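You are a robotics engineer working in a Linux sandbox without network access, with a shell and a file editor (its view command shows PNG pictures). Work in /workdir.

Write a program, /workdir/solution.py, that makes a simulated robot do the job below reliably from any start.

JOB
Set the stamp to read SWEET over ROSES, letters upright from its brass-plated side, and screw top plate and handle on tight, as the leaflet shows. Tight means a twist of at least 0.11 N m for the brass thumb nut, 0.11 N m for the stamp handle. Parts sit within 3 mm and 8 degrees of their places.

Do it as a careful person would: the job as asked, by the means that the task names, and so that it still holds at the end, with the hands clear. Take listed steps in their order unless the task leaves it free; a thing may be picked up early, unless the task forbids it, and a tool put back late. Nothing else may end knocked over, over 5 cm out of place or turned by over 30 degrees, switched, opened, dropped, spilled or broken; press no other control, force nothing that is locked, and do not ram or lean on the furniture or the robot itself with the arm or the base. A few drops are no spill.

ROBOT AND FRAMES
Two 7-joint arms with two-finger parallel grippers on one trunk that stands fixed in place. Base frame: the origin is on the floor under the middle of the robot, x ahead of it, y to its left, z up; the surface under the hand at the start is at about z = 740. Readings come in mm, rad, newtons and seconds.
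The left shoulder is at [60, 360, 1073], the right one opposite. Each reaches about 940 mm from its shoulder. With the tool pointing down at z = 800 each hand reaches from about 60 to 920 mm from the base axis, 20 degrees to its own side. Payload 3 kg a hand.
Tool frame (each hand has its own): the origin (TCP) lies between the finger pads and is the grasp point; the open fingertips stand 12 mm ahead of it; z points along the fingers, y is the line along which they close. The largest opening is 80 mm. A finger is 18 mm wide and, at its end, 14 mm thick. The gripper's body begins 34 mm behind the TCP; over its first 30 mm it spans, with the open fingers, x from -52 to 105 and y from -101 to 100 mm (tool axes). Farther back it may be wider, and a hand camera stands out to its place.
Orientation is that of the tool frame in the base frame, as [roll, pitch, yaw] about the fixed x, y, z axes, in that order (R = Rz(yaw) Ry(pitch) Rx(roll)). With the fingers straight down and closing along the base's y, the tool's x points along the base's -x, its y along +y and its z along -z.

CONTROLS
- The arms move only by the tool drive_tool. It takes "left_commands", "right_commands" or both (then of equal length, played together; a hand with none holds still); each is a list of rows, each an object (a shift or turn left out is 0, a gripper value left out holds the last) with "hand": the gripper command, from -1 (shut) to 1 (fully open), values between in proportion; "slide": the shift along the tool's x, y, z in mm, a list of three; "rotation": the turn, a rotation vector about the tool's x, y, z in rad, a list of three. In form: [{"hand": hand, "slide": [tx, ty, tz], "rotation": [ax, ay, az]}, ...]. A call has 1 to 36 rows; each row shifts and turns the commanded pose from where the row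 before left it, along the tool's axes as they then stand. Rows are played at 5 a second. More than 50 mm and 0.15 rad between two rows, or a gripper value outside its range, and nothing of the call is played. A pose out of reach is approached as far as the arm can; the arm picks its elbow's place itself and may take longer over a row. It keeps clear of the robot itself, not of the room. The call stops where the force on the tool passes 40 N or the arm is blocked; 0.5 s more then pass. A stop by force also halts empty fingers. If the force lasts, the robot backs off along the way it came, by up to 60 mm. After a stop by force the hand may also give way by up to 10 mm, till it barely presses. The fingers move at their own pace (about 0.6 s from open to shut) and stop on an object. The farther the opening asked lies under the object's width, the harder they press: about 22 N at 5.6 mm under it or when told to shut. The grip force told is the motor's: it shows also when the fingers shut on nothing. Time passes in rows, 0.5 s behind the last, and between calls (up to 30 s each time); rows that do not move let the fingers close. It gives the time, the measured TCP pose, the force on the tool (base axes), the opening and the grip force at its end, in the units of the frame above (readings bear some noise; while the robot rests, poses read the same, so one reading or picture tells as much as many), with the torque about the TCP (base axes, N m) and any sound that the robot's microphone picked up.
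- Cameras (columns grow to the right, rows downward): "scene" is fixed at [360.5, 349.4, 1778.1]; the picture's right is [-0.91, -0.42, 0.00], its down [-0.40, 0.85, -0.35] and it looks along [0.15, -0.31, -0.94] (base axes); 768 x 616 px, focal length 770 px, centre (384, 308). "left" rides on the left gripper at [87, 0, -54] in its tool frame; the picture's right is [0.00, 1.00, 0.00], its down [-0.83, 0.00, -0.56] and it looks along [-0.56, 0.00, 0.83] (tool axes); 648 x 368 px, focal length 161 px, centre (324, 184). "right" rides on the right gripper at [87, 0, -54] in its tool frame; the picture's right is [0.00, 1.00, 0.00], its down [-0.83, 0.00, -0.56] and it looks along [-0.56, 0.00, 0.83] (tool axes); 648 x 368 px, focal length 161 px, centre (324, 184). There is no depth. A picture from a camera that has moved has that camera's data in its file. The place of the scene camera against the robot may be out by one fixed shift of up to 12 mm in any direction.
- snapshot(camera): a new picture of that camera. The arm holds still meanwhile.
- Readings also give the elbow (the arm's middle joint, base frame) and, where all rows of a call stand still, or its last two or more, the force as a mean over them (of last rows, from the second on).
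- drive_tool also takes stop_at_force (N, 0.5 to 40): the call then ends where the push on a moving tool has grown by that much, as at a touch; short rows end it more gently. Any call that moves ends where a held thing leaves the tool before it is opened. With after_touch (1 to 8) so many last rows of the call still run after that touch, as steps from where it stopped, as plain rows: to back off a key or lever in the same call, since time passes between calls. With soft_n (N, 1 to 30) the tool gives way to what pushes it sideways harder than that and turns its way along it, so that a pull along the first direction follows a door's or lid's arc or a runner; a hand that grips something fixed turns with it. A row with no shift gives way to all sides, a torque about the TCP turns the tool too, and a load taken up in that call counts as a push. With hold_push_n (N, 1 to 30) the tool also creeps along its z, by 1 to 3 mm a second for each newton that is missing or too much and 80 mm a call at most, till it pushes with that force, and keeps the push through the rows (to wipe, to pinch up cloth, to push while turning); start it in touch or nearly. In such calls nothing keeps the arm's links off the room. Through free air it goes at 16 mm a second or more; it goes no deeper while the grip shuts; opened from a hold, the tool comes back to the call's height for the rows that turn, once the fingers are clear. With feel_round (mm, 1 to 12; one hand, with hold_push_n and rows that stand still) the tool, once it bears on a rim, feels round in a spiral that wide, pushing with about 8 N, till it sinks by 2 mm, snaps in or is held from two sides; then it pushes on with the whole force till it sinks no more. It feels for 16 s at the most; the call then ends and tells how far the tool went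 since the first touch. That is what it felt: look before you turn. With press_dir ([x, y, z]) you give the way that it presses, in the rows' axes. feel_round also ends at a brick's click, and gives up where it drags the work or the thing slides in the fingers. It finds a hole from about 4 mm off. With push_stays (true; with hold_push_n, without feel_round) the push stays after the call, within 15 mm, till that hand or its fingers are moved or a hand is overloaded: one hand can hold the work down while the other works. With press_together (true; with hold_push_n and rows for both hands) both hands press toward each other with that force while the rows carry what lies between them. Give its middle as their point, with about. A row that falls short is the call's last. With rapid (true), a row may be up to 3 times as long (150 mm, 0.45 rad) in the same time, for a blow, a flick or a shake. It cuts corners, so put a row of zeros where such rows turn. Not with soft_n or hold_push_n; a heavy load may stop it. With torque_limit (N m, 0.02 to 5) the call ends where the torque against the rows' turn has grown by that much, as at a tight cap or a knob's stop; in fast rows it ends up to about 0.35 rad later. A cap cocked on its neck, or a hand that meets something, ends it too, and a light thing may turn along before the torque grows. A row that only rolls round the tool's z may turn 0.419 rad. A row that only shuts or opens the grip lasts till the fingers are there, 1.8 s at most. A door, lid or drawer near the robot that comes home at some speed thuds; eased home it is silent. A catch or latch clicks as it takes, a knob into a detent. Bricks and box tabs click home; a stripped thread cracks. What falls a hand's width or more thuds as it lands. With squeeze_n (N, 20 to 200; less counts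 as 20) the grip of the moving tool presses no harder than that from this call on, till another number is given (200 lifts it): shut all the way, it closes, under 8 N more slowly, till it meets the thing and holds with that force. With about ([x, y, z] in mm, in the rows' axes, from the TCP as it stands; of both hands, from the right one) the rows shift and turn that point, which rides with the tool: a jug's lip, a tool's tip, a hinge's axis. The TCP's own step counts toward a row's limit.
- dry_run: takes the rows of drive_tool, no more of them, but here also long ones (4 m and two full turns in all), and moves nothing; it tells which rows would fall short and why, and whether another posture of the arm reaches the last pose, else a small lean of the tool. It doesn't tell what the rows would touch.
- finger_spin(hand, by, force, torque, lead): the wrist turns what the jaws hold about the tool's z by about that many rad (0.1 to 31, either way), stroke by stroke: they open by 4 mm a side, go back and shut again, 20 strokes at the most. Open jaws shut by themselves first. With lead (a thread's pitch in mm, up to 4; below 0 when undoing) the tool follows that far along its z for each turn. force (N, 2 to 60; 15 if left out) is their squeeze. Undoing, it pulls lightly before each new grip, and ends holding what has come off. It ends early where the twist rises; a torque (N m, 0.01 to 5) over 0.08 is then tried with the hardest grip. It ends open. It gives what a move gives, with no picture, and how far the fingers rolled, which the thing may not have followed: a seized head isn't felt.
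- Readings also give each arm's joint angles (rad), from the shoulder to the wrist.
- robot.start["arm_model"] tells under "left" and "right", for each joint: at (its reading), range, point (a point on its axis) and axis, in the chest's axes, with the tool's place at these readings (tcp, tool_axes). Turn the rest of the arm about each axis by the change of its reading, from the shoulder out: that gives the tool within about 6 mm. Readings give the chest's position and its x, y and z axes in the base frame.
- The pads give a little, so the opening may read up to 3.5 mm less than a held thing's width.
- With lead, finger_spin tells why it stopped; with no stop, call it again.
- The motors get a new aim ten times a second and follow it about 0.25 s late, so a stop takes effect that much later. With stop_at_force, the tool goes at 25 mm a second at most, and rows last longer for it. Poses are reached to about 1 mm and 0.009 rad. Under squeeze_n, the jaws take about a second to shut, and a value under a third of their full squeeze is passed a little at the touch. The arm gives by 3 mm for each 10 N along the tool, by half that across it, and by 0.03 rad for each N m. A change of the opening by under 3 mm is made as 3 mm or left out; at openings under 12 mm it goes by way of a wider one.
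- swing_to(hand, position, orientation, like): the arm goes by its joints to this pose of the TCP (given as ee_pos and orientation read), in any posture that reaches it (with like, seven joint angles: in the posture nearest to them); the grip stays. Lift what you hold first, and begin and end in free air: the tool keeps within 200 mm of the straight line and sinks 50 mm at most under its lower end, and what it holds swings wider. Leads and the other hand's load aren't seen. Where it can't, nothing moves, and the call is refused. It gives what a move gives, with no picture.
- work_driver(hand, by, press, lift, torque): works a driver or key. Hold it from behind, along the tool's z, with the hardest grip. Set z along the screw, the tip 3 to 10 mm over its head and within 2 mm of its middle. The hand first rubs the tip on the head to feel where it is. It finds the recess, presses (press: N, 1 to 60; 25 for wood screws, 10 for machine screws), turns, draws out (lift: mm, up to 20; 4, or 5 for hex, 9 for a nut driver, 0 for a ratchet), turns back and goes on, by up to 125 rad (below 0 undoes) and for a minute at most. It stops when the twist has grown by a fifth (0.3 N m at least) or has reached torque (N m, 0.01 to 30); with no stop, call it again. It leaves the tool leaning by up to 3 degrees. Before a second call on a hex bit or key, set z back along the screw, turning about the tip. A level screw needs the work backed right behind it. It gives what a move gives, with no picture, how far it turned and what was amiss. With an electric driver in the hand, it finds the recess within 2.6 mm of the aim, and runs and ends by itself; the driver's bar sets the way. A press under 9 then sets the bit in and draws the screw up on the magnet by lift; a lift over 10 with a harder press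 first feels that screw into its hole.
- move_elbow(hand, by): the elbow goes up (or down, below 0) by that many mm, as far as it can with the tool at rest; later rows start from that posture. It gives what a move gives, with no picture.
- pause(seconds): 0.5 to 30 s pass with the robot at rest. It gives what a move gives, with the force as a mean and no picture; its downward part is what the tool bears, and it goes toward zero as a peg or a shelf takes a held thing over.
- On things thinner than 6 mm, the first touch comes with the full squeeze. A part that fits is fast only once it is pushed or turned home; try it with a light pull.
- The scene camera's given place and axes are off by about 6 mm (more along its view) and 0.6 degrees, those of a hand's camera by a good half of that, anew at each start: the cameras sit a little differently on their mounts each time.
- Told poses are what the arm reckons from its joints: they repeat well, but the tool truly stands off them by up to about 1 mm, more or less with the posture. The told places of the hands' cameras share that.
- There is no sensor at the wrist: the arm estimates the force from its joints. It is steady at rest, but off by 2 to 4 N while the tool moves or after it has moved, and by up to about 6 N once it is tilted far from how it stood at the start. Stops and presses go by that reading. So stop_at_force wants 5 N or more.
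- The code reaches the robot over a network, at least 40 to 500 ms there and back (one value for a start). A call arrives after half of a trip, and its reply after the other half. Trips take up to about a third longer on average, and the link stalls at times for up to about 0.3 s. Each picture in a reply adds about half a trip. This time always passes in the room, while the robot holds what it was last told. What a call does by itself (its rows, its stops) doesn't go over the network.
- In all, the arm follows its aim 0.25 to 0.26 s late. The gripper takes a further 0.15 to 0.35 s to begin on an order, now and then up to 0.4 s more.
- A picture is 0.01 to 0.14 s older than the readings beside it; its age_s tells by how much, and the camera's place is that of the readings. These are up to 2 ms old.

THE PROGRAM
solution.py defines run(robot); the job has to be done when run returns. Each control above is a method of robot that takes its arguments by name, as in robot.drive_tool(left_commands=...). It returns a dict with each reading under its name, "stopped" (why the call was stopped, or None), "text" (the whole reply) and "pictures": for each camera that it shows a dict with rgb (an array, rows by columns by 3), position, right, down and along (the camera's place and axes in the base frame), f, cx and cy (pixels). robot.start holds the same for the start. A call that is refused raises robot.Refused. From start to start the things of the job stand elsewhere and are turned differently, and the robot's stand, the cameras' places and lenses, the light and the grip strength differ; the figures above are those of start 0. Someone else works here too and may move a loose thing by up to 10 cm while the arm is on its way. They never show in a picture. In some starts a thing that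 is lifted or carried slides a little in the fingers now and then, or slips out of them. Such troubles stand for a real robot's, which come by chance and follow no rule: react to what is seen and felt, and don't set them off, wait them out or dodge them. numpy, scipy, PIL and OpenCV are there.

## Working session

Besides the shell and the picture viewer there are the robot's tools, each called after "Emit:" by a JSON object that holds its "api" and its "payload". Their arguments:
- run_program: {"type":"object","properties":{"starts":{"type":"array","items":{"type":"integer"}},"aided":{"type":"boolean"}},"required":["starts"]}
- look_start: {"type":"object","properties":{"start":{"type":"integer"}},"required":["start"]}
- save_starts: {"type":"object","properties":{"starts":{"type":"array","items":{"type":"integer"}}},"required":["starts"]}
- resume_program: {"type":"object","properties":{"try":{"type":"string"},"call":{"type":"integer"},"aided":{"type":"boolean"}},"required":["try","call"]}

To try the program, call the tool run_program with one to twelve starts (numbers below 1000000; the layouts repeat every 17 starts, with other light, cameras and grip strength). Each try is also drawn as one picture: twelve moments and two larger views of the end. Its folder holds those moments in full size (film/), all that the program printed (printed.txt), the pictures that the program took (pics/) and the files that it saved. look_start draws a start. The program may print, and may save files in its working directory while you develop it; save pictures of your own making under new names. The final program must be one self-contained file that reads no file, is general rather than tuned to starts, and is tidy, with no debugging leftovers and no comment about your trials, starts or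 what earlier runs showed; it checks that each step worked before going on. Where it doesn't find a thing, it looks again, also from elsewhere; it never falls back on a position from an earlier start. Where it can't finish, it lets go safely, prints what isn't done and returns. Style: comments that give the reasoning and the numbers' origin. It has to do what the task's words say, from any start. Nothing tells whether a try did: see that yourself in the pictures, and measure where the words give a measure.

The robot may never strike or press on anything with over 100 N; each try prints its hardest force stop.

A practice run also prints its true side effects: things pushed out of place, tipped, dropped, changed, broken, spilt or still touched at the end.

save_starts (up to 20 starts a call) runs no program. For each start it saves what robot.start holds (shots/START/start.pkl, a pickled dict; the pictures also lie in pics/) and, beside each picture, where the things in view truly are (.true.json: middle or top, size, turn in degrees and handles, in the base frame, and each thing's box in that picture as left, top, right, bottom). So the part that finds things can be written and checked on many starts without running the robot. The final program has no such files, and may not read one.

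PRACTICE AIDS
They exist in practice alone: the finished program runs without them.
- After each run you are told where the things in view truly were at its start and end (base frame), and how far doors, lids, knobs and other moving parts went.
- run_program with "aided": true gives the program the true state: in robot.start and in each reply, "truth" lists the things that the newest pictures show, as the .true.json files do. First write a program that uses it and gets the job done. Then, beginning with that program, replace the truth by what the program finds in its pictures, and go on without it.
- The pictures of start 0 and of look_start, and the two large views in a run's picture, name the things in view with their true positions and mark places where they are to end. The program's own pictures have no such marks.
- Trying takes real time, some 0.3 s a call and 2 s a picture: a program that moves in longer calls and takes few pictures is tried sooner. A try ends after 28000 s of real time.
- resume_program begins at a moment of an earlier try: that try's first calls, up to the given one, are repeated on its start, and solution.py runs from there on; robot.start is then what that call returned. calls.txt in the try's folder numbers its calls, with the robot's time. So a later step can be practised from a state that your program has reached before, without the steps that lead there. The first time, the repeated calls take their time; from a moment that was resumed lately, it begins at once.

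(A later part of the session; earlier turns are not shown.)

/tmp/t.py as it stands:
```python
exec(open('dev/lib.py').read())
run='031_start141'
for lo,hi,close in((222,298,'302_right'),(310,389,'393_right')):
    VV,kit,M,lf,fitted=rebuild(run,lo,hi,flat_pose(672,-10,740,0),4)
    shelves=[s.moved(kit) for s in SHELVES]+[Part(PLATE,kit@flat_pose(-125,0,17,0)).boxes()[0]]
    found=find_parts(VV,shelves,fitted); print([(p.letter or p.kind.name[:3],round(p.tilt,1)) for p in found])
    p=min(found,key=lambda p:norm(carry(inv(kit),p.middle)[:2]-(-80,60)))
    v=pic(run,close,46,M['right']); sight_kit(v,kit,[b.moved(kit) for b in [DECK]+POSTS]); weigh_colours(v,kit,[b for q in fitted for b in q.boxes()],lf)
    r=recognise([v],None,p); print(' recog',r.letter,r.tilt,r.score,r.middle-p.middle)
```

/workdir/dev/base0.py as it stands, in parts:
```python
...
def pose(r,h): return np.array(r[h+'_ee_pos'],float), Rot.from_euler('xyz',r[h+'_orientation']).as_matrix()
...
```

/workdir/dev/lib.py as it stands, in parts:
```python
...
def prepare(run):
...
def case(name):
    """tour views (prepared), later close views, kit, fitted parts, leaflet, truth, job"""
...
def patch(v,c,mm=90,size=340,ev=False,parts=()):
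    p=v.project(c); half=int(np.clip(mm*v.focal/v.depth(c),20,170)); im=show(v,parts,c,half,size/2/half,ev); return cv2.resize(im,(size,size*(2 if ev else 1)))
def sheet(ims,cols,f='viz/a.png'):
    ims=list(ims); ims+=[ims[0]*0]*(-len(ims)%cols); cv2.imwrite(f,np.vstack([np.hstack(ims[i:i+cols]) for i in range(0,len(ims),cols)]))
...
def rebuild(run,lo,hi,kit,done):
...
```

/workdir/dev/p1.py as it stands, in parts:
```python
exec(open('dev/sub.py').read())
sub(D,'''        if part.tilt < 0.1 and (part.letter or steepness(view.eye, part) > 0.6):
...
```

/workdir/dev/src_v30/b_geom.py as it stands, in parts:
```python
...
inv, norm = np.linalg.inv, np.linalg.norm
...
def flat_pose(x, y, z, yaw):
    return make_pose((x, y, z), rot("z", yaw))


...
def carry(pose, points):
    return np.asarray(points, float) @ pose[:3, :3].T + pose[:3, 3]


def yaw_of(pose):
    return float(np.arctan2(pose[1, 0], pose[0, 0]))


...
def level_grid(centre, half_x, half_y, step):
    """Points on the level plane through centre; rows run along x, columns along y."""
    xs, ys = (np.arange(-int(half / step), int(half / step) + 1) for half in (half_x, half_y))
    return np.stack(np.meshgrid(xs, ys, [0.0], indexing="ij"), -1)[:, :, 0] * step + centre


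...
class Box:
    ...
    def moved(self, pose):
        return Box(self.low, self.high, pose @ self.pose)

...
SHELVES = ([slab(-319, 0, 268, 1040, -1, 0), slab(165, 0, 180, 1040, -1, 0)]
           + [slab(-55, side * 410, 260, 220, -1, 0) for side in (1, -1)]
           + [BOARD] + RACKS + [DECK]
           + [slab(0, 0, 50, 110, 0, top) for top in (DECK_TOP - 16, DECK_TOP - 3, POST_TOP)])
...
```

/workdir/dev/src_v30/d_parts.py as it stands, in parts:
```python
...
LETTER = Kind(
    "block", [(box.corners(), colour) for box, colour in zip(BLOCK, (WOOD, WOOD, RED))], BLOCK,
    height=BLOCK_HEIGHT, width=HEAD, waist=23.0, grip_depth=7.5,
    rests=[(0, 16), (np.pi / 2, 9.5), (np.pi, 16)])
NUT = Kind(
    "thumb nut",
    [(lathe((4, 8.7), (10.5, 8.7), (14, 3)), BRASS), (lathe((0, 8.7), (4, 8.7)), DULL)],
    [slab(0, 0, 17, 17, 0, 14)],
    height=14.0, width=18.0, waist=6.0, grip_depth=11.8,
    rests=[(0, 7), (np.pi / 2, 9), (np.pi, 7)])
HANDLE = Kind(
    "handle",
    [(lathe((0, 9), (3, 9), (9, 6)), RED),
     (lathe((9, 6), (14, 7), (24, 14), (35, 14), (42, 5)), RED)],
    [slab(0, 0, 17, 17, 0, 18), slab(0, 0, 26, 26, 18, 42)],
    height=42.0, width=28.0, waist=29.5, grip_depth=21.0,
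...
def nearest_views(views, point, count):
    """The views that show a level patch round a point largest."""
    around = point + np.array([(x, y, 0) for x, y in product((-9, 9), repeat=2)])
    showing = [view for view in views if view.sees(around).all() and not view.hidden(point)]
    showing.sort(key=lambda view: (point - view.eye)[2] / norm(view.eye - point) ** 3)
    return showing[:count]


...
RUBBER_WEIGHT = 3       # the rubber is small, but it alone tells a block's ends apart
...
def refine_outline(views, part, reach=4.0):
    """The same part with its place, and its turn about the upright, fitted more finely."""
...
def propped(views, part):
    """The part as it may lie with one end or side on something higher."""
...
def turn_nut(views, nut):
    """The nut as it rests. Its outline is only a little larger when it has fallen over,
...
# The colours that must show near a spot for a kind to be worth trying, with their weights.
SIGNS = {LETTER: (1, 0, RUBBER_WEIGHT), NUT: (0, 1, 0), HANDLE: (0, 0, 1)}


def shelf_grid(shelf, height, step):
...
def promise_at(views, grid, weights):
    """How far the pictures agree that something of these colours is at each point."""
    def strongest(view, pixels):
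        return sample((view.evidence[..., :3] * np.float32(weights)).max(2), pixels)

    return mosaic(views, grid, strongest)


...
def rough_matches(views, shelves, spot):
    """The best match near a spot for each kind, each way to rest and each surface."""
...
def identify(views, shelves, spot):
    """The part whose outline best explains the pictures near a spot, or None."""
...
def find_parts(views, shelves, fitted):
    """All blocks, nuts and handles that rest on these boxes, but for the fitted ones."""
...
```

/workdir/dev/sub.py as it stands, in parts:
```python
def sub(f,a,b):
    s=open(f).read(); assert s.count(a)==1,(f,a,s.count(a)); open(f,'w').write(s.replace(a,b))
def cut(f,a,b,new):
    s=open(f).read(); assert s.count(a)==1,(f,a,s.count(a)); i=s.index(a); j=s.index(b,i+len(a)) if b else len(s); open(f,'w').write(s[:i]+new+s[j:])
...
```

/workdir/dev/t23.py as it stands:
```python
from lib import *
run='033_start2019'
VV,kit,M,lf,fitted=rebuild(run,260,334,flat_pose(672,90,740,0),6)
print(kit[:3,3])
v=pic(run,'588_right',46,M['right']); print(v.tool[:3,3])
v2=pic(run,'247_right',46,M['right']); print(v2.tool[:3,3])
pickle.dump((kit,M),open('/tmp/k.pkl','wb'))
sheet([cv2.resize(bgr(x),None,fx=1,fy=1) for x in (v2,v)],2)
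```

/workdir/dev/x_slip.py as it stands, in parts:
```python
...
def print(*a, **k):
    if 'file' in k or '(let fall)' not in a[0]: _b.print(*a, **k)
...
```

View /workdir/viz/a.png

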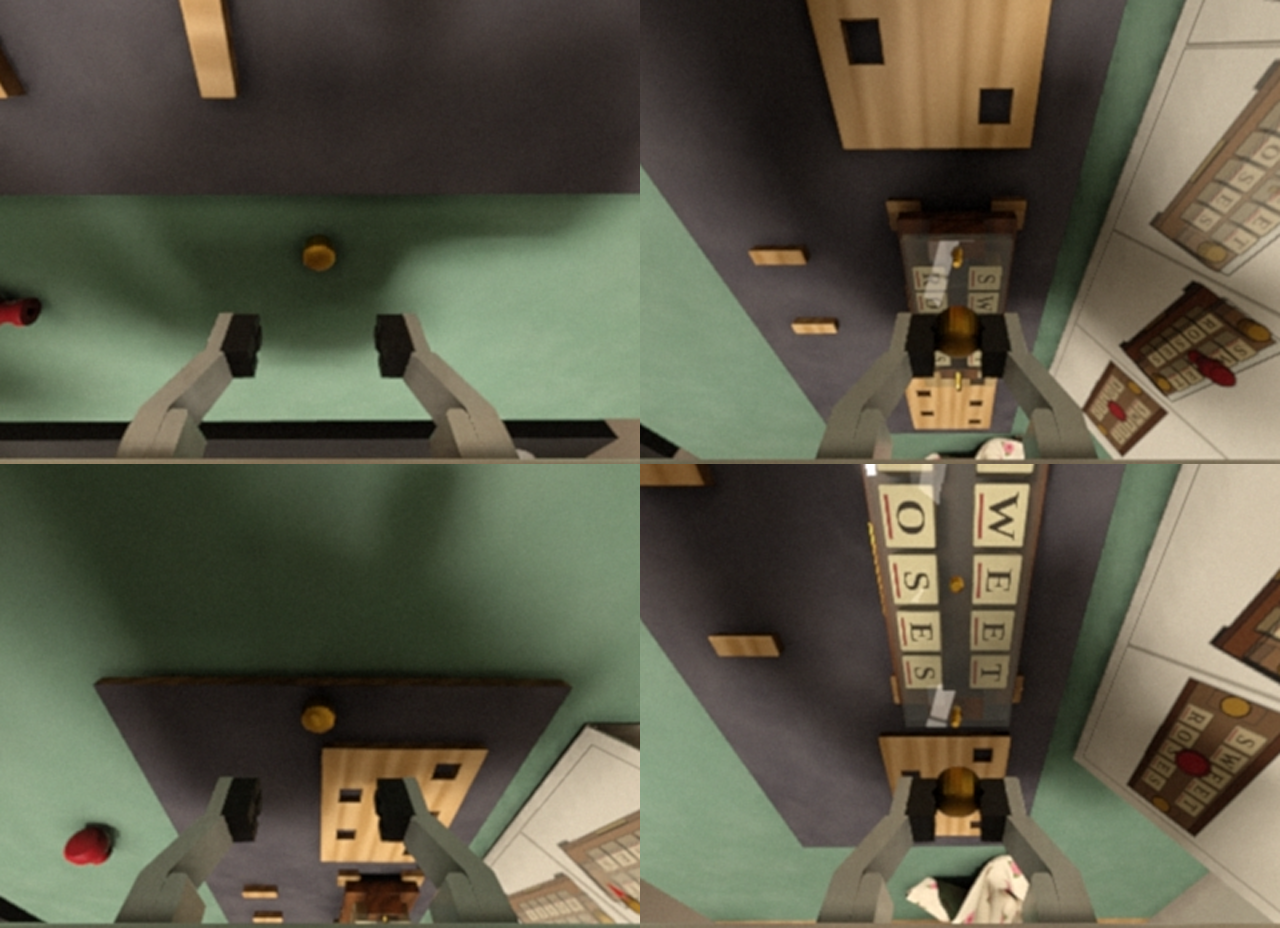

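```bash
cd /workdir; sed -n 470,740p src/d_parts.py
```

```text
            for (tilt, height), level in product(rests, support_levels(shelves, spot)):
                span = 2 * np.pi if np.sin(tilt) > 0.1 else np.pi / 2 if kind is LETTER else 0.1
                poses = [resting(kind, (*spot[:2], level + height), yaw, tilt)
                         for yaw in np.arange(0, span, 0.3)]
                yield match_outline(views[:3], kind, poses, shifts)


def identify(views, shelves, spot):
    """The part whose outline best explains the pictures near a spot, or None."""
    near = nearest_views(views, spot, 5)
    if len(near) < 2:
        return None
    options = sorted(rough_matches(near, shelves, spot), key=second, reverse=True)[:3]
    part, total = max((refine_outline(near, part) for part, _ in options),
                      key=second, default=(None, 0))
    if part is None or part.score < 0.15:
        return None
    if part.kind is not NUT and part.lying:
        leaning, more = propped(near, part)
        part = leaning if more > 1.1 * total else part      # more freedom always gains a little
    if part.score < 0.33:       # shadows and the fittings' corners stay under 0.25
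        return None
    return turn_nut(nearest_views(views, spot, 8), part) if part.kind is NUT else part


def find_parts(views, shelves, fitted):
    """All blocks, nuts and handles that rest on these boxes, but for the fitted ones."""
    def loose(part):
        supported = any(shelf.top(part.middle) > 0 for shelf in shelves)    # the floor is wood too
        return supported and all(norm(part.middle - other.middle) > 8 for other in fitted)

    parts = list(filter(loose, find_upright_blocks(views, shelves)))
    for part in parts + [part for part in fitted if part.kind is not LETTER]:
        explain(views, part.opaque_boxes())
    grids = [shelf_grid(shelf, 8, 3.0) for shelf in shelves]
    maps = [promise_at(views, grid, (1, 1, RUBBER_WEIGHT)) for grid in grids]
    promise = np.concatenate([ndimage.gaussian_filter(one, 1.5).ravel() for one in maps])
    points = np.vstack([grid.reshape(-1, 3) for grid in grids])
    for spot in peaks(promise, points, 0.08, 15):
        part = identify(views, shelves, spot)
        if part and loose(part):
            parts.append(part)
            explain(views, part.boxes())
            promise[np.min([box.distance(points) for box in part.boxes()], 0) < 10] = -1
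    return parts


# ---- The clear plate -------------------------------------------------------------------
PLATE_EDGES = rim(0, 0, PLATE_THICK, PLATE_WIDTH, PLATE_LENGTH, True)


def colour_logs(view):
    return np.log(cv2.GaussianBlur(view.rgb.astype(np.float32), (0, 0), 0.8) + 8)


def plate_sights(views, pose):
    """Its edges are faint, and paler or darker by the light: any change of colour counts."""
    for view in views:
        yield view, colour_logs(view), 0.012, PLATE_EDGES[view.sees(carry(pose, PLATE_EDGES[:, 0]))]


def laid_down(ground, pose):
    """The plate's pose at this place and turn, come to rest on whatever is under it."""
    under = level_grid((0, 0, 0), PLATE_WIDTH / 2, PLATE_LENGTH / 2, 1.9).reshape(-1, 3)
    middle = Part(PLATE, pose).middle
    for _ in range(4):          # the more it tilts, the less ground it covers
        floor = ground.under(carry(pose, under))
        # It lies on that face of the ground's convex hull which is under its middle.
        faces = ConvexHull(np.vstack([floor, floor[0] - 99 * UP]) - middle).equations
        faces = faces[faces[:, 2] > 0.4]
        *normal, offset = faces[(faces[:, 3] / faces[:, 2]).argmax()]
        across = unit(np.cross(pose[:3, 1], normal))
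        middle = middle + UP * (PLATE.height / 2 - offset) / normal[2]
        axes = np.c_[across, np.cross(normal, across), normal]
        pose = make_pose(middle, axes) @ make_pose(-UP * PLATE.height / 2)
    return pose


def fit_plate(views, ground, pose):
    """The plate lying near a pose; its score is the share of its edges that show."""
    for reaches in ((5, 4, 3), (3, 2, 1.5)):
        pose = laid_down(ground, pose)
        x, share = fit_edges(lambda x: pose @ flat_pose(x[0], x[1], 0, x[2]), (3, 3, 0.06),
                             lambda placed: plate_sights(views, placed), reaches)
        pose = pose @ flat_pose(x[0], x[1], 0, x[2])
    return Part(PLATE, laid_down(ground, pose), share)


def outline_contrast(views, images, pose):
    """The mean colour step across the plate's sides, each taken as a whole."""
    steps = [0.0]
    for (view, image), out in product(zip(views, images), np.unique(PLATE_EDGES[:, 2], axis=0)):
        side = PLATE_EDGES[(PLATE_EDGES[:, 2] == out).all(1), 0]
        side = side[view.sees(carry(pose, side))]
        if len(side) > 8:
            inner, outer = (sample(image, view.project(carry(pose, side + k * out)))
                            for k in (-3, 3))
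            steps.append(min(norm(np.median(inner - outer, 0)), 0.1))   # more is another thing's
    return np.mean(steps)


def plate_round(views, ground, spot):
    """The plate that has its stud near a spot, or None."""
    stud, _ = match_outline(views, PLATE, [make_pose(spot - 10 * UP)], cube_shifts(5, 1))
    poses = [laid_down(ground, pose) for pose in turned(stud.pose, circle(3, 180))]
    poses = [pose for pose in poses if abs(Part(PLATE, pose).middle - stud.middle)[2] < 5]
    if not poses:
        return None
    images = [colour_logs(view) for view in views]
    pose = max(poses, key=lambda pose: outline_contrast(views, images, pose))
    plate = fit_plate(views, ground, pose)
    plate.score += 0.3 * stud.score     # the thin stud scores from -0.5 up, a mere glint under -0.8
    return plate if norm(plate.middle - stud.middle) < 6 and plate.score > 0.2 else None


def find_plate(views, kit, ground):
    """The plate, by its stud amid its outline; or None."""
    explain(views, [box.moved(kit) for box in STUDS + [BRASS_PLATE]])
    grids = carry(kit, [level_grid((-50, 0, z), 210, 200, 2.5) for z in range(10, 75, 4)])
    in_the_air = grids[..., 2] > ground.under(grids)[..., 2] + 5
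    promise = np.where(in_the_air, promise_at(views, grids, (0.1, 1, 0.1)), -1)
    found = []
    for spot in islice(peaks(promise, grids, -0.2, 10), 6):
        near = nearest_views(views, spot, 5)
        if len(near) > 1:
            found.append(plate_round(near, ground, spot))
    return max(filter(None, found), key=lambda plate: plate.score, default=None)


# ---- A close look ----------------------------------------------------------------------
STOP_EDGES = rim(0, 0, RACK_TOP, 86, 166, True, 2.5)        # round all four corner stops
KIT_EDGES = np.vstack([RACK_EDGES, STOP_EDGES[(np.abs(STOP_EDGES[:, 0, :2]) > (24, 64)).all(1)]]
                      + [rim(REST_X, side * REST_Y, REST_TOP, 36, 12, True) for side in (1, -1)])


def unhidden(view, pose, edges, screens):
    """Those of the posed edge samples that the picture shows."""
    points = carry(pose, edges[:, 0])
    short = points + 4 * unit(view.eye - points)        # so that no box hides its own edges
    hidden = np.any([box.crossing(view.eye, short, 1.0) < 1 for box in screens], 0)
    return edges[view.sees(points) & ~hidden]


def sight_kit(view, kit, screens):
    """The kit's frame from its pale fittings in one picture, or None if they don't show.

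    The camera looks aslant, so a millimetre of error in its told height would shift all
    that it sees by as much. That height is put right here.
    """
    edges = unhidden(view, kit, KIT_EDGES, screens)
    edges = edges[norm(carry(kit, edges[:, 0]) - view.eye, axis=1) < 270]

    def fit(spread, reaches):
        return fit_edges(lambda x: kit @ flat_pose(*x), spread,
                         lambda _: [(view, red_of(view), 4.0, edges)], reaches)

    x, share = fit((2, 2, 1.0, 0.01), (3, 2, 1.5))
    far, far_share = fit((6, 6, 1.0, 0.03), (8, 5, 3, 2, 1.5))      # the board slides easily
    if far_share > share + 0.1:
        x, share = far, far_share
    if share < 0.35:
        return None
    trust = 4.0 if share * len(edges) > 80 else 0.6     # few edges hardly tell height from place
    view.correct(make_pose(UP * np.clip(-x[2], -trust, trust)))
    return kit @ flat_pose(x[0], x[1], 0, x[3])


def sight_holder(view, kit, filled, screens):
    """The holder's frame from its pockets and letters: it has 1 mm of play on the board."""
    edges = np.vstack([rim(x, y, POST_TOP, HEAD, HEAD, True, 4) for x, y in POCKETS[:filled]]
                      + [rim(x, y, DECK_TOP, POCKET, POCKET, False) for x, y in POCKETS[filled:]])

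    def place(x):
        return kit @ flat_pose(x[0], x[1], 0, x[2])

    def sights(pose):
        return [(view, red_of(view), 2.0, unhidden(view, pose, edges, screens))]

    return place(fit_edges(place, (0.7, 0.7, 0.005), sights, (2.5, 1.5))[0])


def steepness(eye, part):
    """The sine of the angle at which a camera looks down on a part's top."""
    return unit(eye - part.middle - UP * part.kind.height / 2)[2]


def recognise(views, ground, part):
    """The part as the last of these close pictures shows it, or None if it is no longer
    near its place. The others help to tell which way up a nut is."""
    view = ([view for view in views if not view.hidden(part.middle)] or views)[-1]
    if part.kind is PLATE:
        plate = fit_plate([view], ground, part.pose)
        if plate.score > 0.6:
            return plate
        stud, _ = match_outline([view], PLATE, [part.pose], level_shifts(3, 0.5))
        return stud if stud.score > -0.3 else None      # in some lights only the stud shows
    if part.kind is LETTER:
        upright = part.tilt < 0.1
        block = read_block([view], (*part.middle[:2], part.bottom), 8)
        if block.score > (LEGIBLE if upright else SURELY_TOP):
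            return block
        if upright and steepness(view.eye, part) > 0.6:     # its face would have shown
            return None
    found, _ = refine_outline([view], part, 8)
    found.letter = part.letter
    if part.kind is NUT:
        found = turn_nut(views, found)
        if found.tilt < 0.1:
            found, _ = refine_outline([view], found)
    # Before the holder, only a nut's bright side shows; but then nothing else is like it.
    return found if found.score > (0.15 if part.kind is NUT else 0.3) else None


# ---- The surroundings ------------------------------------------------------------------
LEAFLET_WIDTH, LEAFLET_HEIGHT, LEAFLET_LEAN = 420.0, 310.0, 0.46        # on its card stand
MAP_STEP = 4.0


def covered_mat(views, kit, grid):
    """Which points of the table are seen, and which of them look green in hardly any picture."""
    board = carry(kit, level_grid((-55, 0, BOARD_TOP), 120, 290, 10))
    seen, green = np.zeros((2,) + grid.shape[:2])
    for view in views:
        redness, in_view = hues(view)[0], board[view.sees(board)]
        if len(in_view):        # the grey board tells the camera's colour cast
            grey = np.percentile(sample(redness, view.project(in_view)), 30)
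            shown = view.sees(grid) & (norm(grid - view.eye, axis=-1) < 450)
            seen += shown
            green += shown & (sample(redness, view.project(grid)) < grey - 0.14)
    known = (seen > 1) & (BOARD.moved(kit).distance(grid + UP) > 6)
    return known, known & (green <= 0.2 * seen)


def find_leaflet(local, known, covered):
    """The pose of the leaflet's foot on this grid in the kit's frame, or None. It is the
    edge, behind the board, with bare mat before it and none behind."""
    patch, matches = level_grid((0, 0, 0), 260, 260, MAP_STEP), []
    foot = Box((0, -LEAFLET_WIDTH / 2, -99), (100, LEAFLET_WIDTH / 2, 99))
    for yaw in np.radians(np.arange(-30, 31)):
        turned_patch = patch @ rot("z", yaw)
        gap = foot.distance(turned_patch)
        pattern = np.where(np.abs(gap) < 14, -np.sign(gap), 0) * (turned_patch[..., 0] < 80)
        score = cv2.filter2D(known * (2.0 * covered - 1), -1, pattern / np.abs(pattern).sum())
        score[local[..., 0] < BOARD.high[0]] = 0
        x, y, _ = local[np.unravel_index(score.argmax(), score.shape)]
        matches.append((score.max(), flat_pose(x, y, 0, yaw)))
    score, pose = max(matches, key=first)
    return pose if score > 0.5 else None


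def find_surroundings(views, kit):
    """The leaflet, as a list of boxes, and points on whatever else lies on the mat."""
    local = level_grid((0, 0, 0), 420, 640, MAP_STEP)
    grid = carry(kit, local)
    known, covered = covered_mat(views, kit, grid)
    foot, half, leaflet = find_leaflet(local, known, covered), LEAFLET_WIDTH / 2, []
    if foot is not None:
        leaning = foot @ make_pose(axes=rot("y", LEAFLET_LEAN))
        leaflet = [Box((-4, -half, 0), (150, half, LEAFLET_HEIGHT), kit @ leaning),
                   Box((0, -half, 0), (220, half, 2), kit @ foot)]
        covered &= Box((-8, -half - 8, -1), (400, half + 8, 1), foot).distance(local) > 0
    # What is left and wider than any part, such as a cloth, is taken for a heap.
    cores = ndimage.distance_transform_edt(covered) * MAP_STEP > 24
    heaps = ndimage.binary_dilation(cores, iterations=10, mask=covered)
    heights = np.minimum(10 + MAP_STEP * ndimage.distance_transform_edt(heaps), 55)
    return leaflet, (grid + heights[..., None] * UP)[heaps]
```

```bash
cd /workdir; OMP_NUM_THREADS=1 python3 dev/t23.py
```

```text
[670.81  90.47 740.  ]
[780.48 -40.1  825.54]
[ 808.88 -158.42  827.14]
```

View /workdir/viz/a.png

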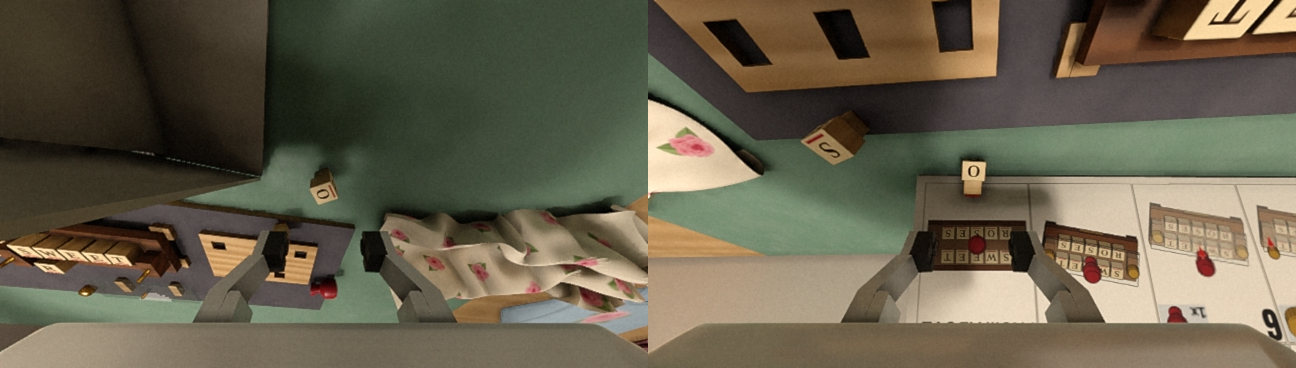

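```bash
cd /workdir; cat > dev/t23.py <<'E'
from lib import *
run='033_start2019'; ims=[]
for lo,hi in ((260,334),(340,416),(422,501),(507,584)):
    VV,kit,M,lf,fitted=rebuild(run,lo,hi,flat_pose(672,90,740,0),6)
    shelves=[s.moved(kit) for s in SHELVES]
    c=np.array([783,-40,749.5])
    near=nearest_views(VV,c,5); print([(v.name,round(norm(v.eye-c))) for v in near])
    p=identify(VV,shelves,c); print('identify',p and (p.kind.name,p.middle,p.tilt,p.heading,p.score))
    print([ (q.kind.name,round(q.tilt,1),round(q.score,2),round(t)) for q,t in sorted(rough_matches(near,shelves,c),key=second,reverse=True)])
    ims+=[patch(v,c,50,250,True,[p] if p else []) for v in near]
    grid=level_grid(c-(0,0,1.5),18,18,3); print('promise',ndimage.gaussian_filter(promise_at(VV,grid,(1,1,3)),1.5).max())
    print([(p.letter or p.kind.name,np.round(p.middle),round(p.tilt,1),round(p.score,2)) for p in find_parts(VV,shelves,fitted)])
    print('leaflet',lf[0].pose[:3,3],yaw_of(lf[1].pose))
sheet(ims[:10],5)
E
OMP_NUM_THREADS=1 python3 dev/t23.py; sed -n 140,150p src/b_geom.py
```

```text
[('332_right', 221), ('312_right', 229), ('319_right', 232), ('306_right', 255), ('316_right', 249)]
identify None
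[('block', np.float64(0.0), np.float64(0.24), 793), ('block', np.float64(1.6), np.float64(0.23), 765), ('block', np.float64(3.1), np.float64(0.1), 332)]
promise 0.6439569
[('E', array([548., -64., 765.]), np.float64(0.0), 0.92), ('S', array([ 735., -122.,  765.]), np.float64(0.0), 0.9), ('S', array([563., 384., 765.]), np.float64(0.0), 0.9), ('handle', array([ 618., -194.,  763.]), np.float64(1.6), np.float64(0.93)), ('thumb nut', array([515., 201., 756.]), np.float64(0.0), np.float64(0.8)), ('thumb nut', array([557., -29., 756.]), np.float64(0.0), np.float64(0.78))]
leaflet [810.8  114.58 740.  ] -0.06908851446439679
[('394_right', 230), ('400_right', 231), ('388_right', 255), ('414_right', 237), ('390_right', 297)]
identify None
[('block', np.float64(0.0), np.float64(0.29), 870), ('block', np.float64(1.6), np.float64(0.28), 865), ('block', np.float64(3.1), np.float64(0.1), 372)]
promise 0.6738413
[('E', array([548., -63., 765.]), np.float64(0.0), 0.89), ('S', array([ 735., -121.,  765.]), np.float64(0.0), 0.9), ('S', array([563., 384., 765.]), np.float64(0.0), 0.79), ('handle', array([ 618., -194.,  763.]), np.float64(1.6), np.float64(0.93)), ('thumb nut', array([515., 202., 756.]), np.float64(0.0), np.float64(0.79)), ('thumb nut', array([557., -29., 756.]), np.float64(0.0), np.float64(0.77))]
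leaflet [810.74 114.74 740.  ] -0.06913064658917938
[('476_right', 231), ('482_right', 232), ('470_right', 255), ('499_right', 249), ('472_right', 298)]
identify None
[('block', np.float64(1.6), np.float64(0.27), 824), ('block', np.float64(0.0), np.float64(0.26), 799), ('block', np.float64(3.1), np.float64(0.07), 231)]
promise 0.63561326
[('E', array([548., -64., 765.]), np.float64(0.0), 0.92), ('S', array([ 735., -121.,  765.]), np.float64(0.0), 0.9), ('S', array([563., 384., 765.]), np.float64(0.0), 0.78), ('handle', array([ 618., -194.,  763.]), np.float64(1.6), np.float64(0.93)), ('thumb nut', array([514., 201., 756.]), np.float64(0.0), np.float64(0.79)), ('thumb nut', array([557., -29., 756.]), np.float64(0.0), np.float64(0.77))]
leaflet [810.74 110.64 740.  ] -0.05146594901755545
[('582_right', 220), ('559_right', 230), ('565_right', 231), ('553_right', 255), ('555_right', 299)]
identify ('block', array([788.22, -40.61, 755.9 ]), np.float64(2.080685002381593), np.float64(3.0258802738440456), np.float64(0.5486017096699636))
[('block', np.float64(1.6), np.float64(0.27), 966), ('block', np.float64(0.0), np.float64(0.25), 868), ('block', np.float64(3.1), np.float64(0.08), 377)]
promise 0.68039346
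[('E', array([548., -63., 765.]), np.float64(0.0), 0.9), ('S', array([ 735., -121.,  765.]), np.float64(0.0), 0.9), ('S', array([563., 383., 765.]), np.float64(0.0), 0.86), ('handle', array([ 618., -194.,  763.]), np.float64(1.6), np.float64(0.93)), ('thumb nut', array([514., 202., 756.]), np.float64(0.0), np.float64(0.78)), ('thumb nut', array([557., -29., 756.]), np.float64(0.0), np.float64(0.76)), ('block', array([788., -41., 756.]), np.float64(2.1), np.float64(0.55))]
leaflet [810.71 114.66 740.  ] -0.0690154251807039
STUDS = [slab(0, side * STUD_Y, 5, 5, POST_TOP, STUD_TOP) for side in (1, -1)]
BRASS_PLATE = slab(-37, 0, 2, 50, 11, 25)
FIXTURES = RACKS + RESTS + CORNER_STOPS + [DECK, BRASS_PLATE] + POSTS + STUDS
# Where a loose part may rest: the table from its edge to the leaflet, the board, the racks,
# and the holder, on which a block can be deep in a pocket, in its mouth, or on top of others.
SHELVES = ([slab(-319, 0, 268, 1040, -1, 0), slab(165, 0, 180, 1040, -1, 0)]
           + [slab(-55, side * 410, 260, 220, -1, 0) for side in (1, -1)]
           + [BOARD] + RACKS + [DECK]
           + [slab(0, 0, 50, 110, 0, top) for top in (DECK_TOP - 16, DECK_TOP - 3, POST_TOP)])
POCKETS = [(x, (2 - k) * POCKET_PITCH) for x in (ROW_X, -ROW_X) for k in range(5)]
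BLOCK = [slab(0, 0, HEAD, HEAD, HEAD_FOOT, BLOCK_HEIGHT),
```

View /workdir/viz/a.png

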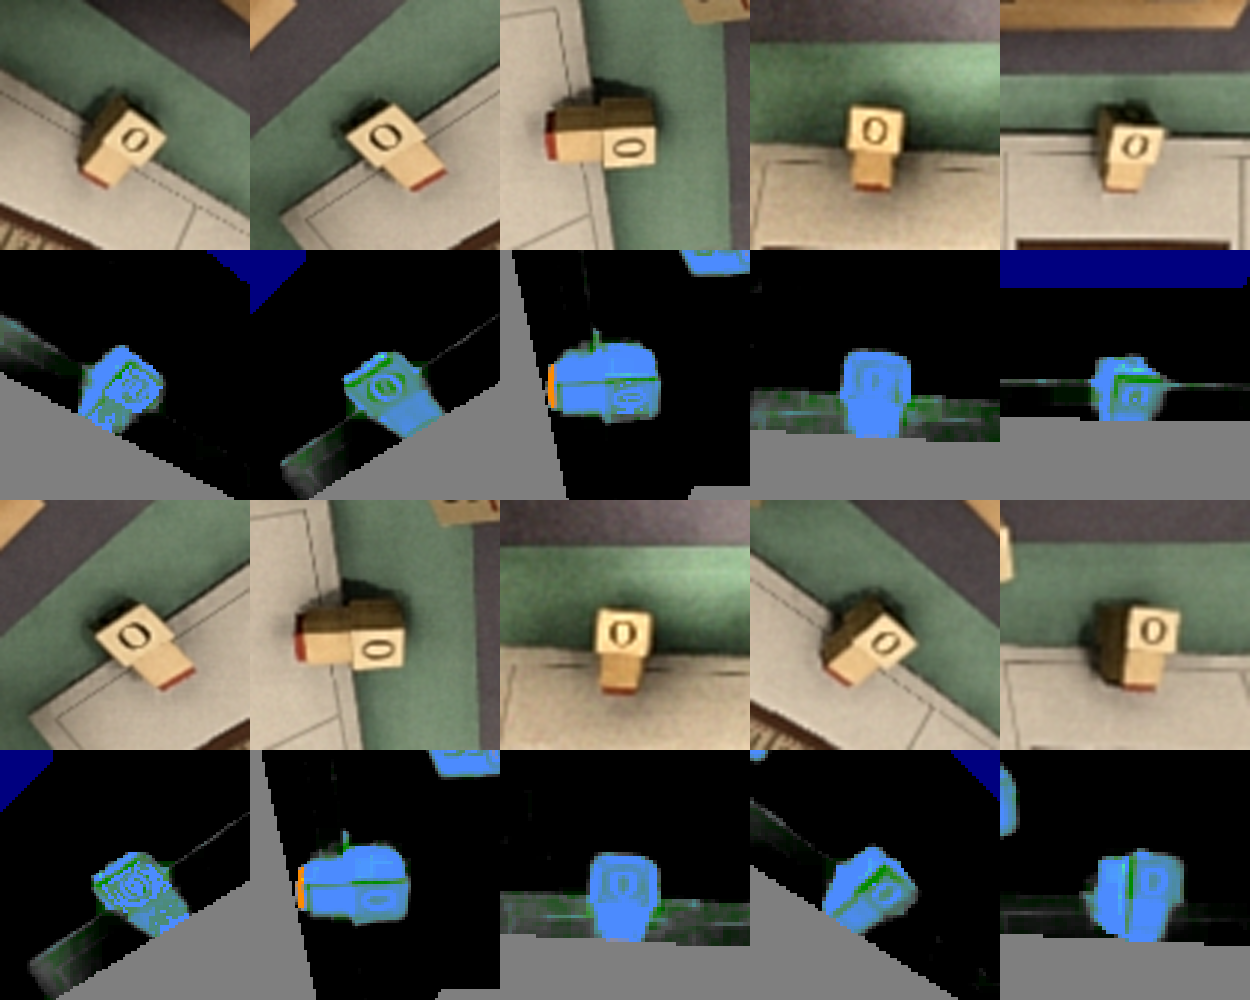

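```bash
cd /workdir; for t in t13 t16 t17 t18 t21 t22; do echo "--- $t"; cat dev/$t.py; done; ls dev/cases | wc -l; ls dev/cases | tr '\n' ' '
```

```text
--- t13
# perception on tours: t13.py [drop|old|RUN:lo ...]
exec(open('dev/lib.py').read())
_rb=read_block; SC=[]
def read_block(*a):
    b=_rb(*a); SC.append(b); return b
def one(run):
    VV,kit,fitted,T=prepare(run); del SC[:]; t0=time.time()
    found=find_parts(VV,[s.moved(kit) for s in SHELVES],fitted); t1=time.time()-t0
    bad=[]; left=[t for t in T if t['name'][-5:]!='plate' and all(np.linalg.norm(t['centre']-q.middle)>6 for q in fitted)]; real=[]
    for p in found:
        t=min(T,key=lambda t:np.linalg.norm(t['centre']-p.middle)); e=np.linalg.norm(t['centre']-p.middle)
        if e<8 and t in left: left.remove(t)
        if p.letter: real.append(p.score)
        if e>4 or t['name'][-5:]!=NAME[p.kind.name] or abs(np.degrees(p.tilt)-t['tilt'])>15 or (p.kind is LETTER and t['tilt']<5 and not p.letter):
            bad.append(f"{p.kind.name}{p.letter or ''}~{np.degrees(p.tilt):.0f}{np.round(carry(inv(kit),p.middle)).astype(int)} s{p.score:.2f} (T {t['name'][-5:]}~{t['tilt']} e{e:.0f})")
    false=[b.score for b in SC if not any(t['name'][-5:]=='block' and t['tilt']<10 and np.linalg.norm((t['centre']-b.middle)[:2])<6 for t in T)]
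    print(run,len(found),f'{t1:.0f}s reads {len(SC)} real {min(real+[1]):.2f} false {max(false+[0]):.2f}','BAD',bad,'MISSED',[f"{t['name'][-5:]}~{t['tilt']}{np.round(carry(inv(kit),t['centre'])).astype(int)}" for t in left],flush=True)
if __name__=='__main__':
    from multiprocessing import Pool
    cv2.setNumThreads(1); runs=[]
    for a in sys.argv[1:]:
        runs+=[f'019_start{s}' for s in (6,15,0,2,3,4)]+['018_start14:26','018_start13:66'] if a=='drop' else [os.path.basename(f)[6:-4] for f in sorted(glob.glob('dev/cache_*'))] if a=='old' else [a]
    Pool(2).map(one,runs,1)
--- t16
# survey + close looks on the fall cases: t16.py [names]
exec(open('dev/lib.py').read())
CASES=[f'026_start{s}_9999' for s in (86,88,89,92,94,97)]+['023_start74_530','023_start78_532']
def desc(t,kit): return f"{t['name'][-5:].strip()}~{t['tilt']}{np.round(carry(inv(kit),t['centre'])).astype(int)}".replace('  ',' ')
def one(name):
    VV,X,kit,fitted,lf,T,j=case(name); t0=time.time()
    T=[t for t in T if t['name'][-5:]!='plate' and all(np.linalg.norm(t['centre']-p.middle)>6 for p in fitted)]
    shelves=[s.moved(kit) for s in SHELVES]
    found=find_parts(VV,shelves,fitted); t1=time.time()-t0
    out=[f'## {name} {t1:.0f}s']; left=list(T); ok=0; looks=[0,0]; ghosts=[0]
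    for p in found:
        t=min(T,key=lambda t:np.linalg.norm(t['centre']-p.middle)); e=np.linalg.norm(t['centre']-p.middle)
        if e<8 and any(t is u for u in left): left=[u for u in left if u is not t]
        def wrong(p): return np.linalg.norm(t['centre']-p.middle)>3.5 or t['name'][-5:]!=NAME[p.kind.name] or abs(np.degrees(p.tilt)-t['tilt'])>15 or (p.kind is LETTER and t['tilt']<5 and not p.letter)
        res=[]
        if e>8: out.append(f' FALSE {p.kind.name} {p.score:.2f}')
        for v in X:
            if np.linalg.norm((v.tool[:3,3]-t['centre'])[:2])<12 and e<8:
                if not hasattr(v,'k'): v.k=sight_kit(v,kit,[b.moved(kit) for b in [DECK]+POSTS]); weigh_colours(v,kit,[b for q in fitted for b in q.boxes()],lf)
                r=recognise([w for w in X if w is not v and p.kind is NUT and np.linalg.norm((w.tool[:3,3]-t['centre'])[:2])<12]+[v],None,p); looks[1]+=1; looks[0]+=r is not None and not wrong(r)
                q=Part(p.kind,shifted(p.pose,45*rot('z',np.random.rand()*6.3)[0]))
                if min(np.linalg.norm(q.middle-u['centre']) for u in T)>30 and v.sees(q.middle[None])[0]: ghosts.append(refine_outline([v],q,8)[0].score)
                res.append('None' if r is None else f'e{np.linalg.norm(r.middle-t["centre"]):.1f}/{r.score:.2f}'+'!'*int(wrong(r)))
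        if wrong(p) or any(r=='None' or '!' in r for r in res):
            out.append(f" {desc(t,kit)}: {p.kind.name[-5:]}{p.letter or ''}~{np.degrees(p.tilt):.0f} s{p.score:.2f} e{e:.1f}{' WRONG' if wrong(p) else ''}{np.round(carry(inv(kit),p.middle)).astype(int) if e>8 else ''} | "+' '.join(res))
        ok+=not wrong(p)
    out[0]+=f' right {ok}/{len(T)} looks {looks[0]}/{looks[1]} ghosts {np.sort(ghosts)[-3:]} MISSED '+' '.join(desc(t,kit) for t in left)
    print('\n'.join(out),flush=True)
if __name__=='__main__':
    from multiprocessing import Pool
    cv2.setNumThreads(1); Pool(2).map(one,sys.argv[1:] or CASES,1)
--- t17
# plate search on the fall cases
exec(open('dev/lib.py').read())
import io,contextlib
def one(name):
    VV,X,kit,fitted,lf,T,j=case(name); f=io.StringIO(); t0=time.time()
    loose=find_parts(VV,[s.moved(kit) for s in SHELVES],fitted); t1=time.time()
    ground=Relief(kit[2,3],[b.moved(kit) for b in [BOARD]+FIXTURES]+[b for p in fitted+loose for b in p.boxes()]+lf,np.zeros((0,3)))
    globals()['DEBUG']=True
    with contextlib.redirect_stdout(f): p=find_plate(VV,kit,ground)
    globals()['DEBUG']=False
    t=[t for t in T if t['name'][-5:]=='plate'][0]
    false=[f'{q.kind.name}{np.round(carry(inv(kit),q.middle))} {q.score:.2f}' for q in loose if min(np.linalg.norm(u['centre']-q.middle) for u in T)>6]
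    print(name,f'{t1-t0:.0f}+{time.time()-t1:.0f}s T',np.round(carry(inv(kit),t['centre'])),t['tilt'],t['yaw'],'found',p and p.middle-t['centre'],'false',false,'\n'+f.getvalue(),end='',flush=True)
from multiprocessing import Pool
cv2.setNumThreads(1); Pool(2).map(one,sys.argv[1:] or ['023_start'+s for s in '68_714 68_791 81_667 81_745 72_494 72_574 70_590 74_530'.split()],1)
--- t18
# planning on the fall cases
exec(open('dev/lib.py').read())
class R: start=pickle.load(open('shots/0/start.pkl','rb'))
def job_of(name):
    VV,X,kit,fitted,lf,T,j=case(name); J=Job(R); J.kit,J.holder,J.leaflet,J.heaps,J.done=kit,j['holder'],lf,j['heaps'],STEPS[:j['done']]
    f=f'dev/cases/{name}.loose'
    if not os.path.exists(f):
        J.loose=find_parts(VV,[s.moved(kit) for s in SHELVES],fitted)
        J.loose+=filter(None,[find_plate(VV,kit,J.relief())]); pickle.dump([(p.kind.name,p.pose,p.letter) for p in J.loose],open(f,'wb'))
    J.loose=[Part(KINDS[n],p,1,l) for n,p,l in pickle.load(open(f,'rb'))]
    return J
def one(name):
    J=job_of(name); out=[]; J.done=STEPS[:12] if "028" in name else J.done
    for p in J.loose:
        if p.tilt<0.05 and '023' in name: continue
        step=[s for s in STEPS if s.kind is p.kind and (p.letter is None or s.letter==p.letter)][-1]; r=J.relief(p); t0=time.time()
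        a=plan_seating(J.arms,r,p,J.seated(step).pose); b=plan_shifting(J.arms,r,p,J.kit) if a.cost>4 else a
        if "028" in name or min(a.cost,b.cost)>5 or p.kind is PLATE and p.tilt>.05:
            out.append(f"  {p.kind.name[-5:]}~{np.degrees(p.tilt):.0f}{np.round(carry(inv(J.kit),p.middle)).astype(int)} seat {a.cost:.1f} shift {b.cost:.1f} "+(f"{b.arm.name} {np.array(tool_angles(b.grip.tool))}>{np.array(tool_angles(b.release))} w{b.grip.width}" if b.arm else '')+f" {time.time()-t0:.0f}s")
    print(name,J.kit[:2,3].round(),len(J.loose),'\n'+'\n'.join(out) if out else '',flush=True)
if __name__=='__main__':
    from multiprocessing import Pool
    cv2.setNumThreads(1); Pool(2).map(one,sys.argv[1:] or ['023_start'+s for s in '68_714 81_667 72_494 70_590 74_530 78_532 78_445'.split()]+[f'026_start{s}_9999' for s in (86,88,89,92,94,97)],1)
--- t21
# equivalence of two sources: SRC=... t21.py > out
exec(open('dev/lib.py').read())
cv2.setNumThreads(1)
class R: start=pickle.load(open('shots/0/start.pkl','rb'))
def one(name):
    VV,X,kit,fitted,lf,T,j=case(name); J=Job(R); J.kit,J.holder,J.done=kit,j['holder'],STEPS[:j['done']]
    J.leaflet,J.heaps=find_surroundings(VV,kit)
    print('##',name,[b.pose[:3,3].round(1) for b in J.leaflet],len(J.heaps))
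    J.loose=find_parts(VV,[s.moved(kit) for s in SHELVES],fitted)
    if j['done']<11: J.loose+=filter(None,[find_plate(VV,kit,J.relief())])
    for p in J.loose:
        step=[s for s in STEPS if s.kind is p.kind and (p.letter is None or s.letter==p.letter)][-1]; r=J.relief(p)
        seat=J.kit@J.holder@step.seat
        a=plan_seating(J.arms,r,p,seat); b=plan_shifting(J.arms,r,p,J.kit) if a.cost>4 else a
        print(f"  {p.kind.name[-5:]}{p.letter or ''}~{np.degrees(p.tilt):.0f}{np.round(carry(inv(J.kit),p.middle),1)} s{p.score:.2f} seat {a.cost:.2f} shift {b.cost:.2f} "+(f"{b.arm.name} {np.array(tool_angles(b.grip.tool))}>{np.array(tool_angles(b.release))} {b.release[:3,3].round()} w{b.grip.width}" if b.arm else ''),flush=True)
        for v in X:
            if np.linalg.norm((v.tool[:3,3]-p.middle)[:2])<12:
                q=recognise([v],r,p); print('     recog',q and (q.middle.round(1),round(q.score,2),round(q.tilt,2),q.letter))
for n in sys.argv[1:]: one(n)
V=load('029_start88'); print(find_kit(V[:2])) if V else 0
--- t22
# upright readings against the best outline
exec(open('dev/lib.py').read())
def one(name):
    if name.startswith('031'):
        VV,kit,M,lf,fitted=rebuild('031_start141',*map(int,name.split(':')[1:]),flat_pose(672,-10,740,0),4)
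    elif os.path.exists(f'dev/cases/{name}.pkl'): VV,X,kit,fitted,lf,T,j=case(name)
    else: VV,kit,fitted,T=prepare(name)
    shelves=[s.moved(kit) for s in SHELVES]; out=[]
    for b in find_upright_blocks(VV,shelves):
        if any(norm(b.middle-o.middle)<8 for o in fitted): continue
        if b.score>0.84: out.append(f'{b.score:.2f}'); continue
        near=nearest_views(VV,b.middle,5); u,tu=match_outline(near,LETTER,[b.pose],level_shifts(1,1)); o=identify(VV,shelves,b.middle)
        to=o and match_outline(near,o.kind,[o.pose],level_shifts(1,1))[1]
        out.append(f"[{b.score:.2f} up {u.score:.2f} "+(f"{o.kind.name[:3]}~{o.tilt:.1f} {o.score:.2f} x{to/max(tu,1):.2f}]" if o else 'None]'))
    print(name,' '.join(out),flush=True)
from multiprocessing import Pool
cv2.setNumThreads(1); Pool(2).map(one,['031:222:298','031:310:389']+[os.path.basename(f)[6:-4] for f in sorted(glob.glob('dev/cache_*'))]+[f'026_start{s}_9999' for s in (86,88,89,92,94,97)],1)
44
023_start68_714.loose 023_start68_714.pkl 023_start68_791.pkl 023_start70_590.loose 023_start70_590.pkl 023_start72_494.loose 023_start72_494.pkl 023_start72_574.pkl 023_start74_530.loose 023_start74_530.pkl 023_start78_445.loose 023_start78_445.pkl 023_start78_532.loose 023_start78_532.pkl 023_start81_667.loose 023_start81_667.pkl 023_start81_745.pkl 026_start86_9999.loose 026_start86_9999.pkl 026_start88_9999.loose 026_start88_9999.pkl 026_start89_9999.loose 026_start89_9999.pkl 026_start92_9999.loose 026_start92_9999.pkl 026_start94_9999.loose 026_start94_9999.pkl 026_start97_9999.loose 026_start97_9999.pkl 028_start70_800.pkl 028_start72_643.loose 028_start72_643.pkl 028_start74_986.loose 028_start74_986.pkl 028_start81_887.loose 028_start81_887.pkl 029_start70_1093.pkl 029_start72_1463.pkl 029_start74_500.pkl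 029_start74_848.pkl 030_start70_1361.pkl 030_start70_1433.pkl 030_start76_563.pkl 030_start76_641.pkl 
```

```bash
cd /workdir; python3 - <<'E'
exec(open('dev/sub.py').read())
cut(D,'''    part, total = max((refine_outline(near, part) for part, _ in options),''','''    return turn_nut(nearest_views(views, spot, 8), part)''','''    options = sorted((refine_outline(near, part) for part, _ in options), key=second, reverse=True)
    if not options or options[0][0].score < PLAIN / 2:
        return None
    part, total = options[0]
    # One that is propped up steeply fits no way of resting well, so the others are tried too.
    lying = [other for other, _ in (options if part.score < PLAIN else options[:1])
             if other.kind is not NUT and other.lying]
    if lying:
        leaning, more = propped(near, lying[0])
        part = leaning if more > 1.1 * total else part      # more freedom always gains a little
    if part.score < PLAIN:
        return None
''')
sub(D,'''SIGNS = {LETTER: (1, 0, RUBBER_WEIGHT), NUT: (0, 1, 0), HANDLE: (0, 0, 1)}
''','''SIGNS = {LETTER: (1, 0, RUBBER_WEIGHT), NUT: (0, 1, 0), HANDLE: (0, 0, 1)}
PLAIN = 0.33        # the score of a real part; shadows and the fittings' corners stay under 0.25
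''')
sub(D,'score < PLAIN / 2:','score < 0.15:')
E
sed -n '/^def identify/,/^def find_parts/p' src/d_parts.py
cat > dev/t24.py <<'E'
# where the propped fit of a runner-up changes the result
exec(open('dev/lib.py').read())
_id=identify; _prop=propped; _ref=refine_outline; OUT=[]
def identify(views,shelves,spot):
    seen=[]
    def ref(*a):
        r=_ref(*a); seen.append(r); return r
    globals()['refine_outline']=ref; p=_id(views,shelves,spot); globals()['refine_outline']=_ref
    if seen:
        best=max(seen,key=second)[0]
        if 0.15<best.score<PLAIN and not(best.kind is not NUT and best.lying): OUT.append((spot,best,p))
    return p
def one(name):
    T=[]; del OUT[:]
    if name.startswith('033'): VV,kit,M,lf,fitted=rebuild('033_start2019',*map(int,name.split(':')[1:]),flat_pose(672,90,740,0),6)
    elif os.path.exists(f'dev/cases/{name}.pkl'): VV,X,kit,fitted,lf,T,j=case(name)
    else: VV,kit,fitted,T=prepare(name)
    found=find_parts(VV,[s.moved(kit) for s in SHELVES],fitted); out=[]
    for spot,best,p in OUT:
        if p is None: out.append('-'); continue
        t=min(T,key=lambda t:np.linalg.norm(t['centre']-p.middle),default=None)
        out.append(f"[{best.kind.name[:3]} {best.score:.2f} -> {p.kind.name[:3]}~{np.degrees(p.tilt):.0f} {p.score:.2f} {np.round(carry(inv(kit),p.middle))} kept {any(p is q for q in found)}"+(f" T {t['name'][-5:]}~{t['tilt']} e{np.linalg.norm(t['centre']-p.middle):.0f}]" if t else ']'))
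    print(name,len(found),' '.join(out),flush=True)
from multiprocessing import Pool
cv2.setNumThreads(1)
Pool(2).map(one,['033:260:334','033:340:416','033:422:501']+[os.path.basename(f)[:-4] for f in sorted(glob.glob('dev/cases/*.pkl'))]+[os.path.basename(f)[6:-4] for f in sorted(glob.glob('dev/cache_*'))],1)
E
export OMP_NUM_THREADS=1 OPENBLAS_NUM_THREADS=1; nohup python3 dev/t24.py > /tmp/t24.txt 2>&1 &
dev/build.sh dev/hooks.py
```

```text
def identify(views, shelves, spot):
    """The part whose outline best explains the pictures near a spot, or None."""
    near = nearest_views(views, spot, 5)
    if len(near) < 2:
        return None
    options = sorted(rough_matches(near, shelves, spot), key=second, reverse=True)[:3]
    options = sorted((refine_outline(near, part) for part, _ in options), key=second, reverse=True)
    if not options or options[0][0].score < 0.15:
        return None
    part, total = options[0]
    # One that is propped up steeply fits no way of resting well, so the others are tried too.
    lying = [other for other, _ in (options if part.score < PLAIN else options[:1])
             if other.kind is not NUT and other.lying]
    if lying:
        leaning, more = propped(near, lying[0])
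        part = leaning if more > 1.1 * total else part      # more freedom always gains a little
    if part.score < PLAIN:
        return None
    return turn_nut(nearest_views(views, spot, 8), part) if part.kind is NUT else part


def find_parts(views, shelves, fitted):
2354 solution.py
```

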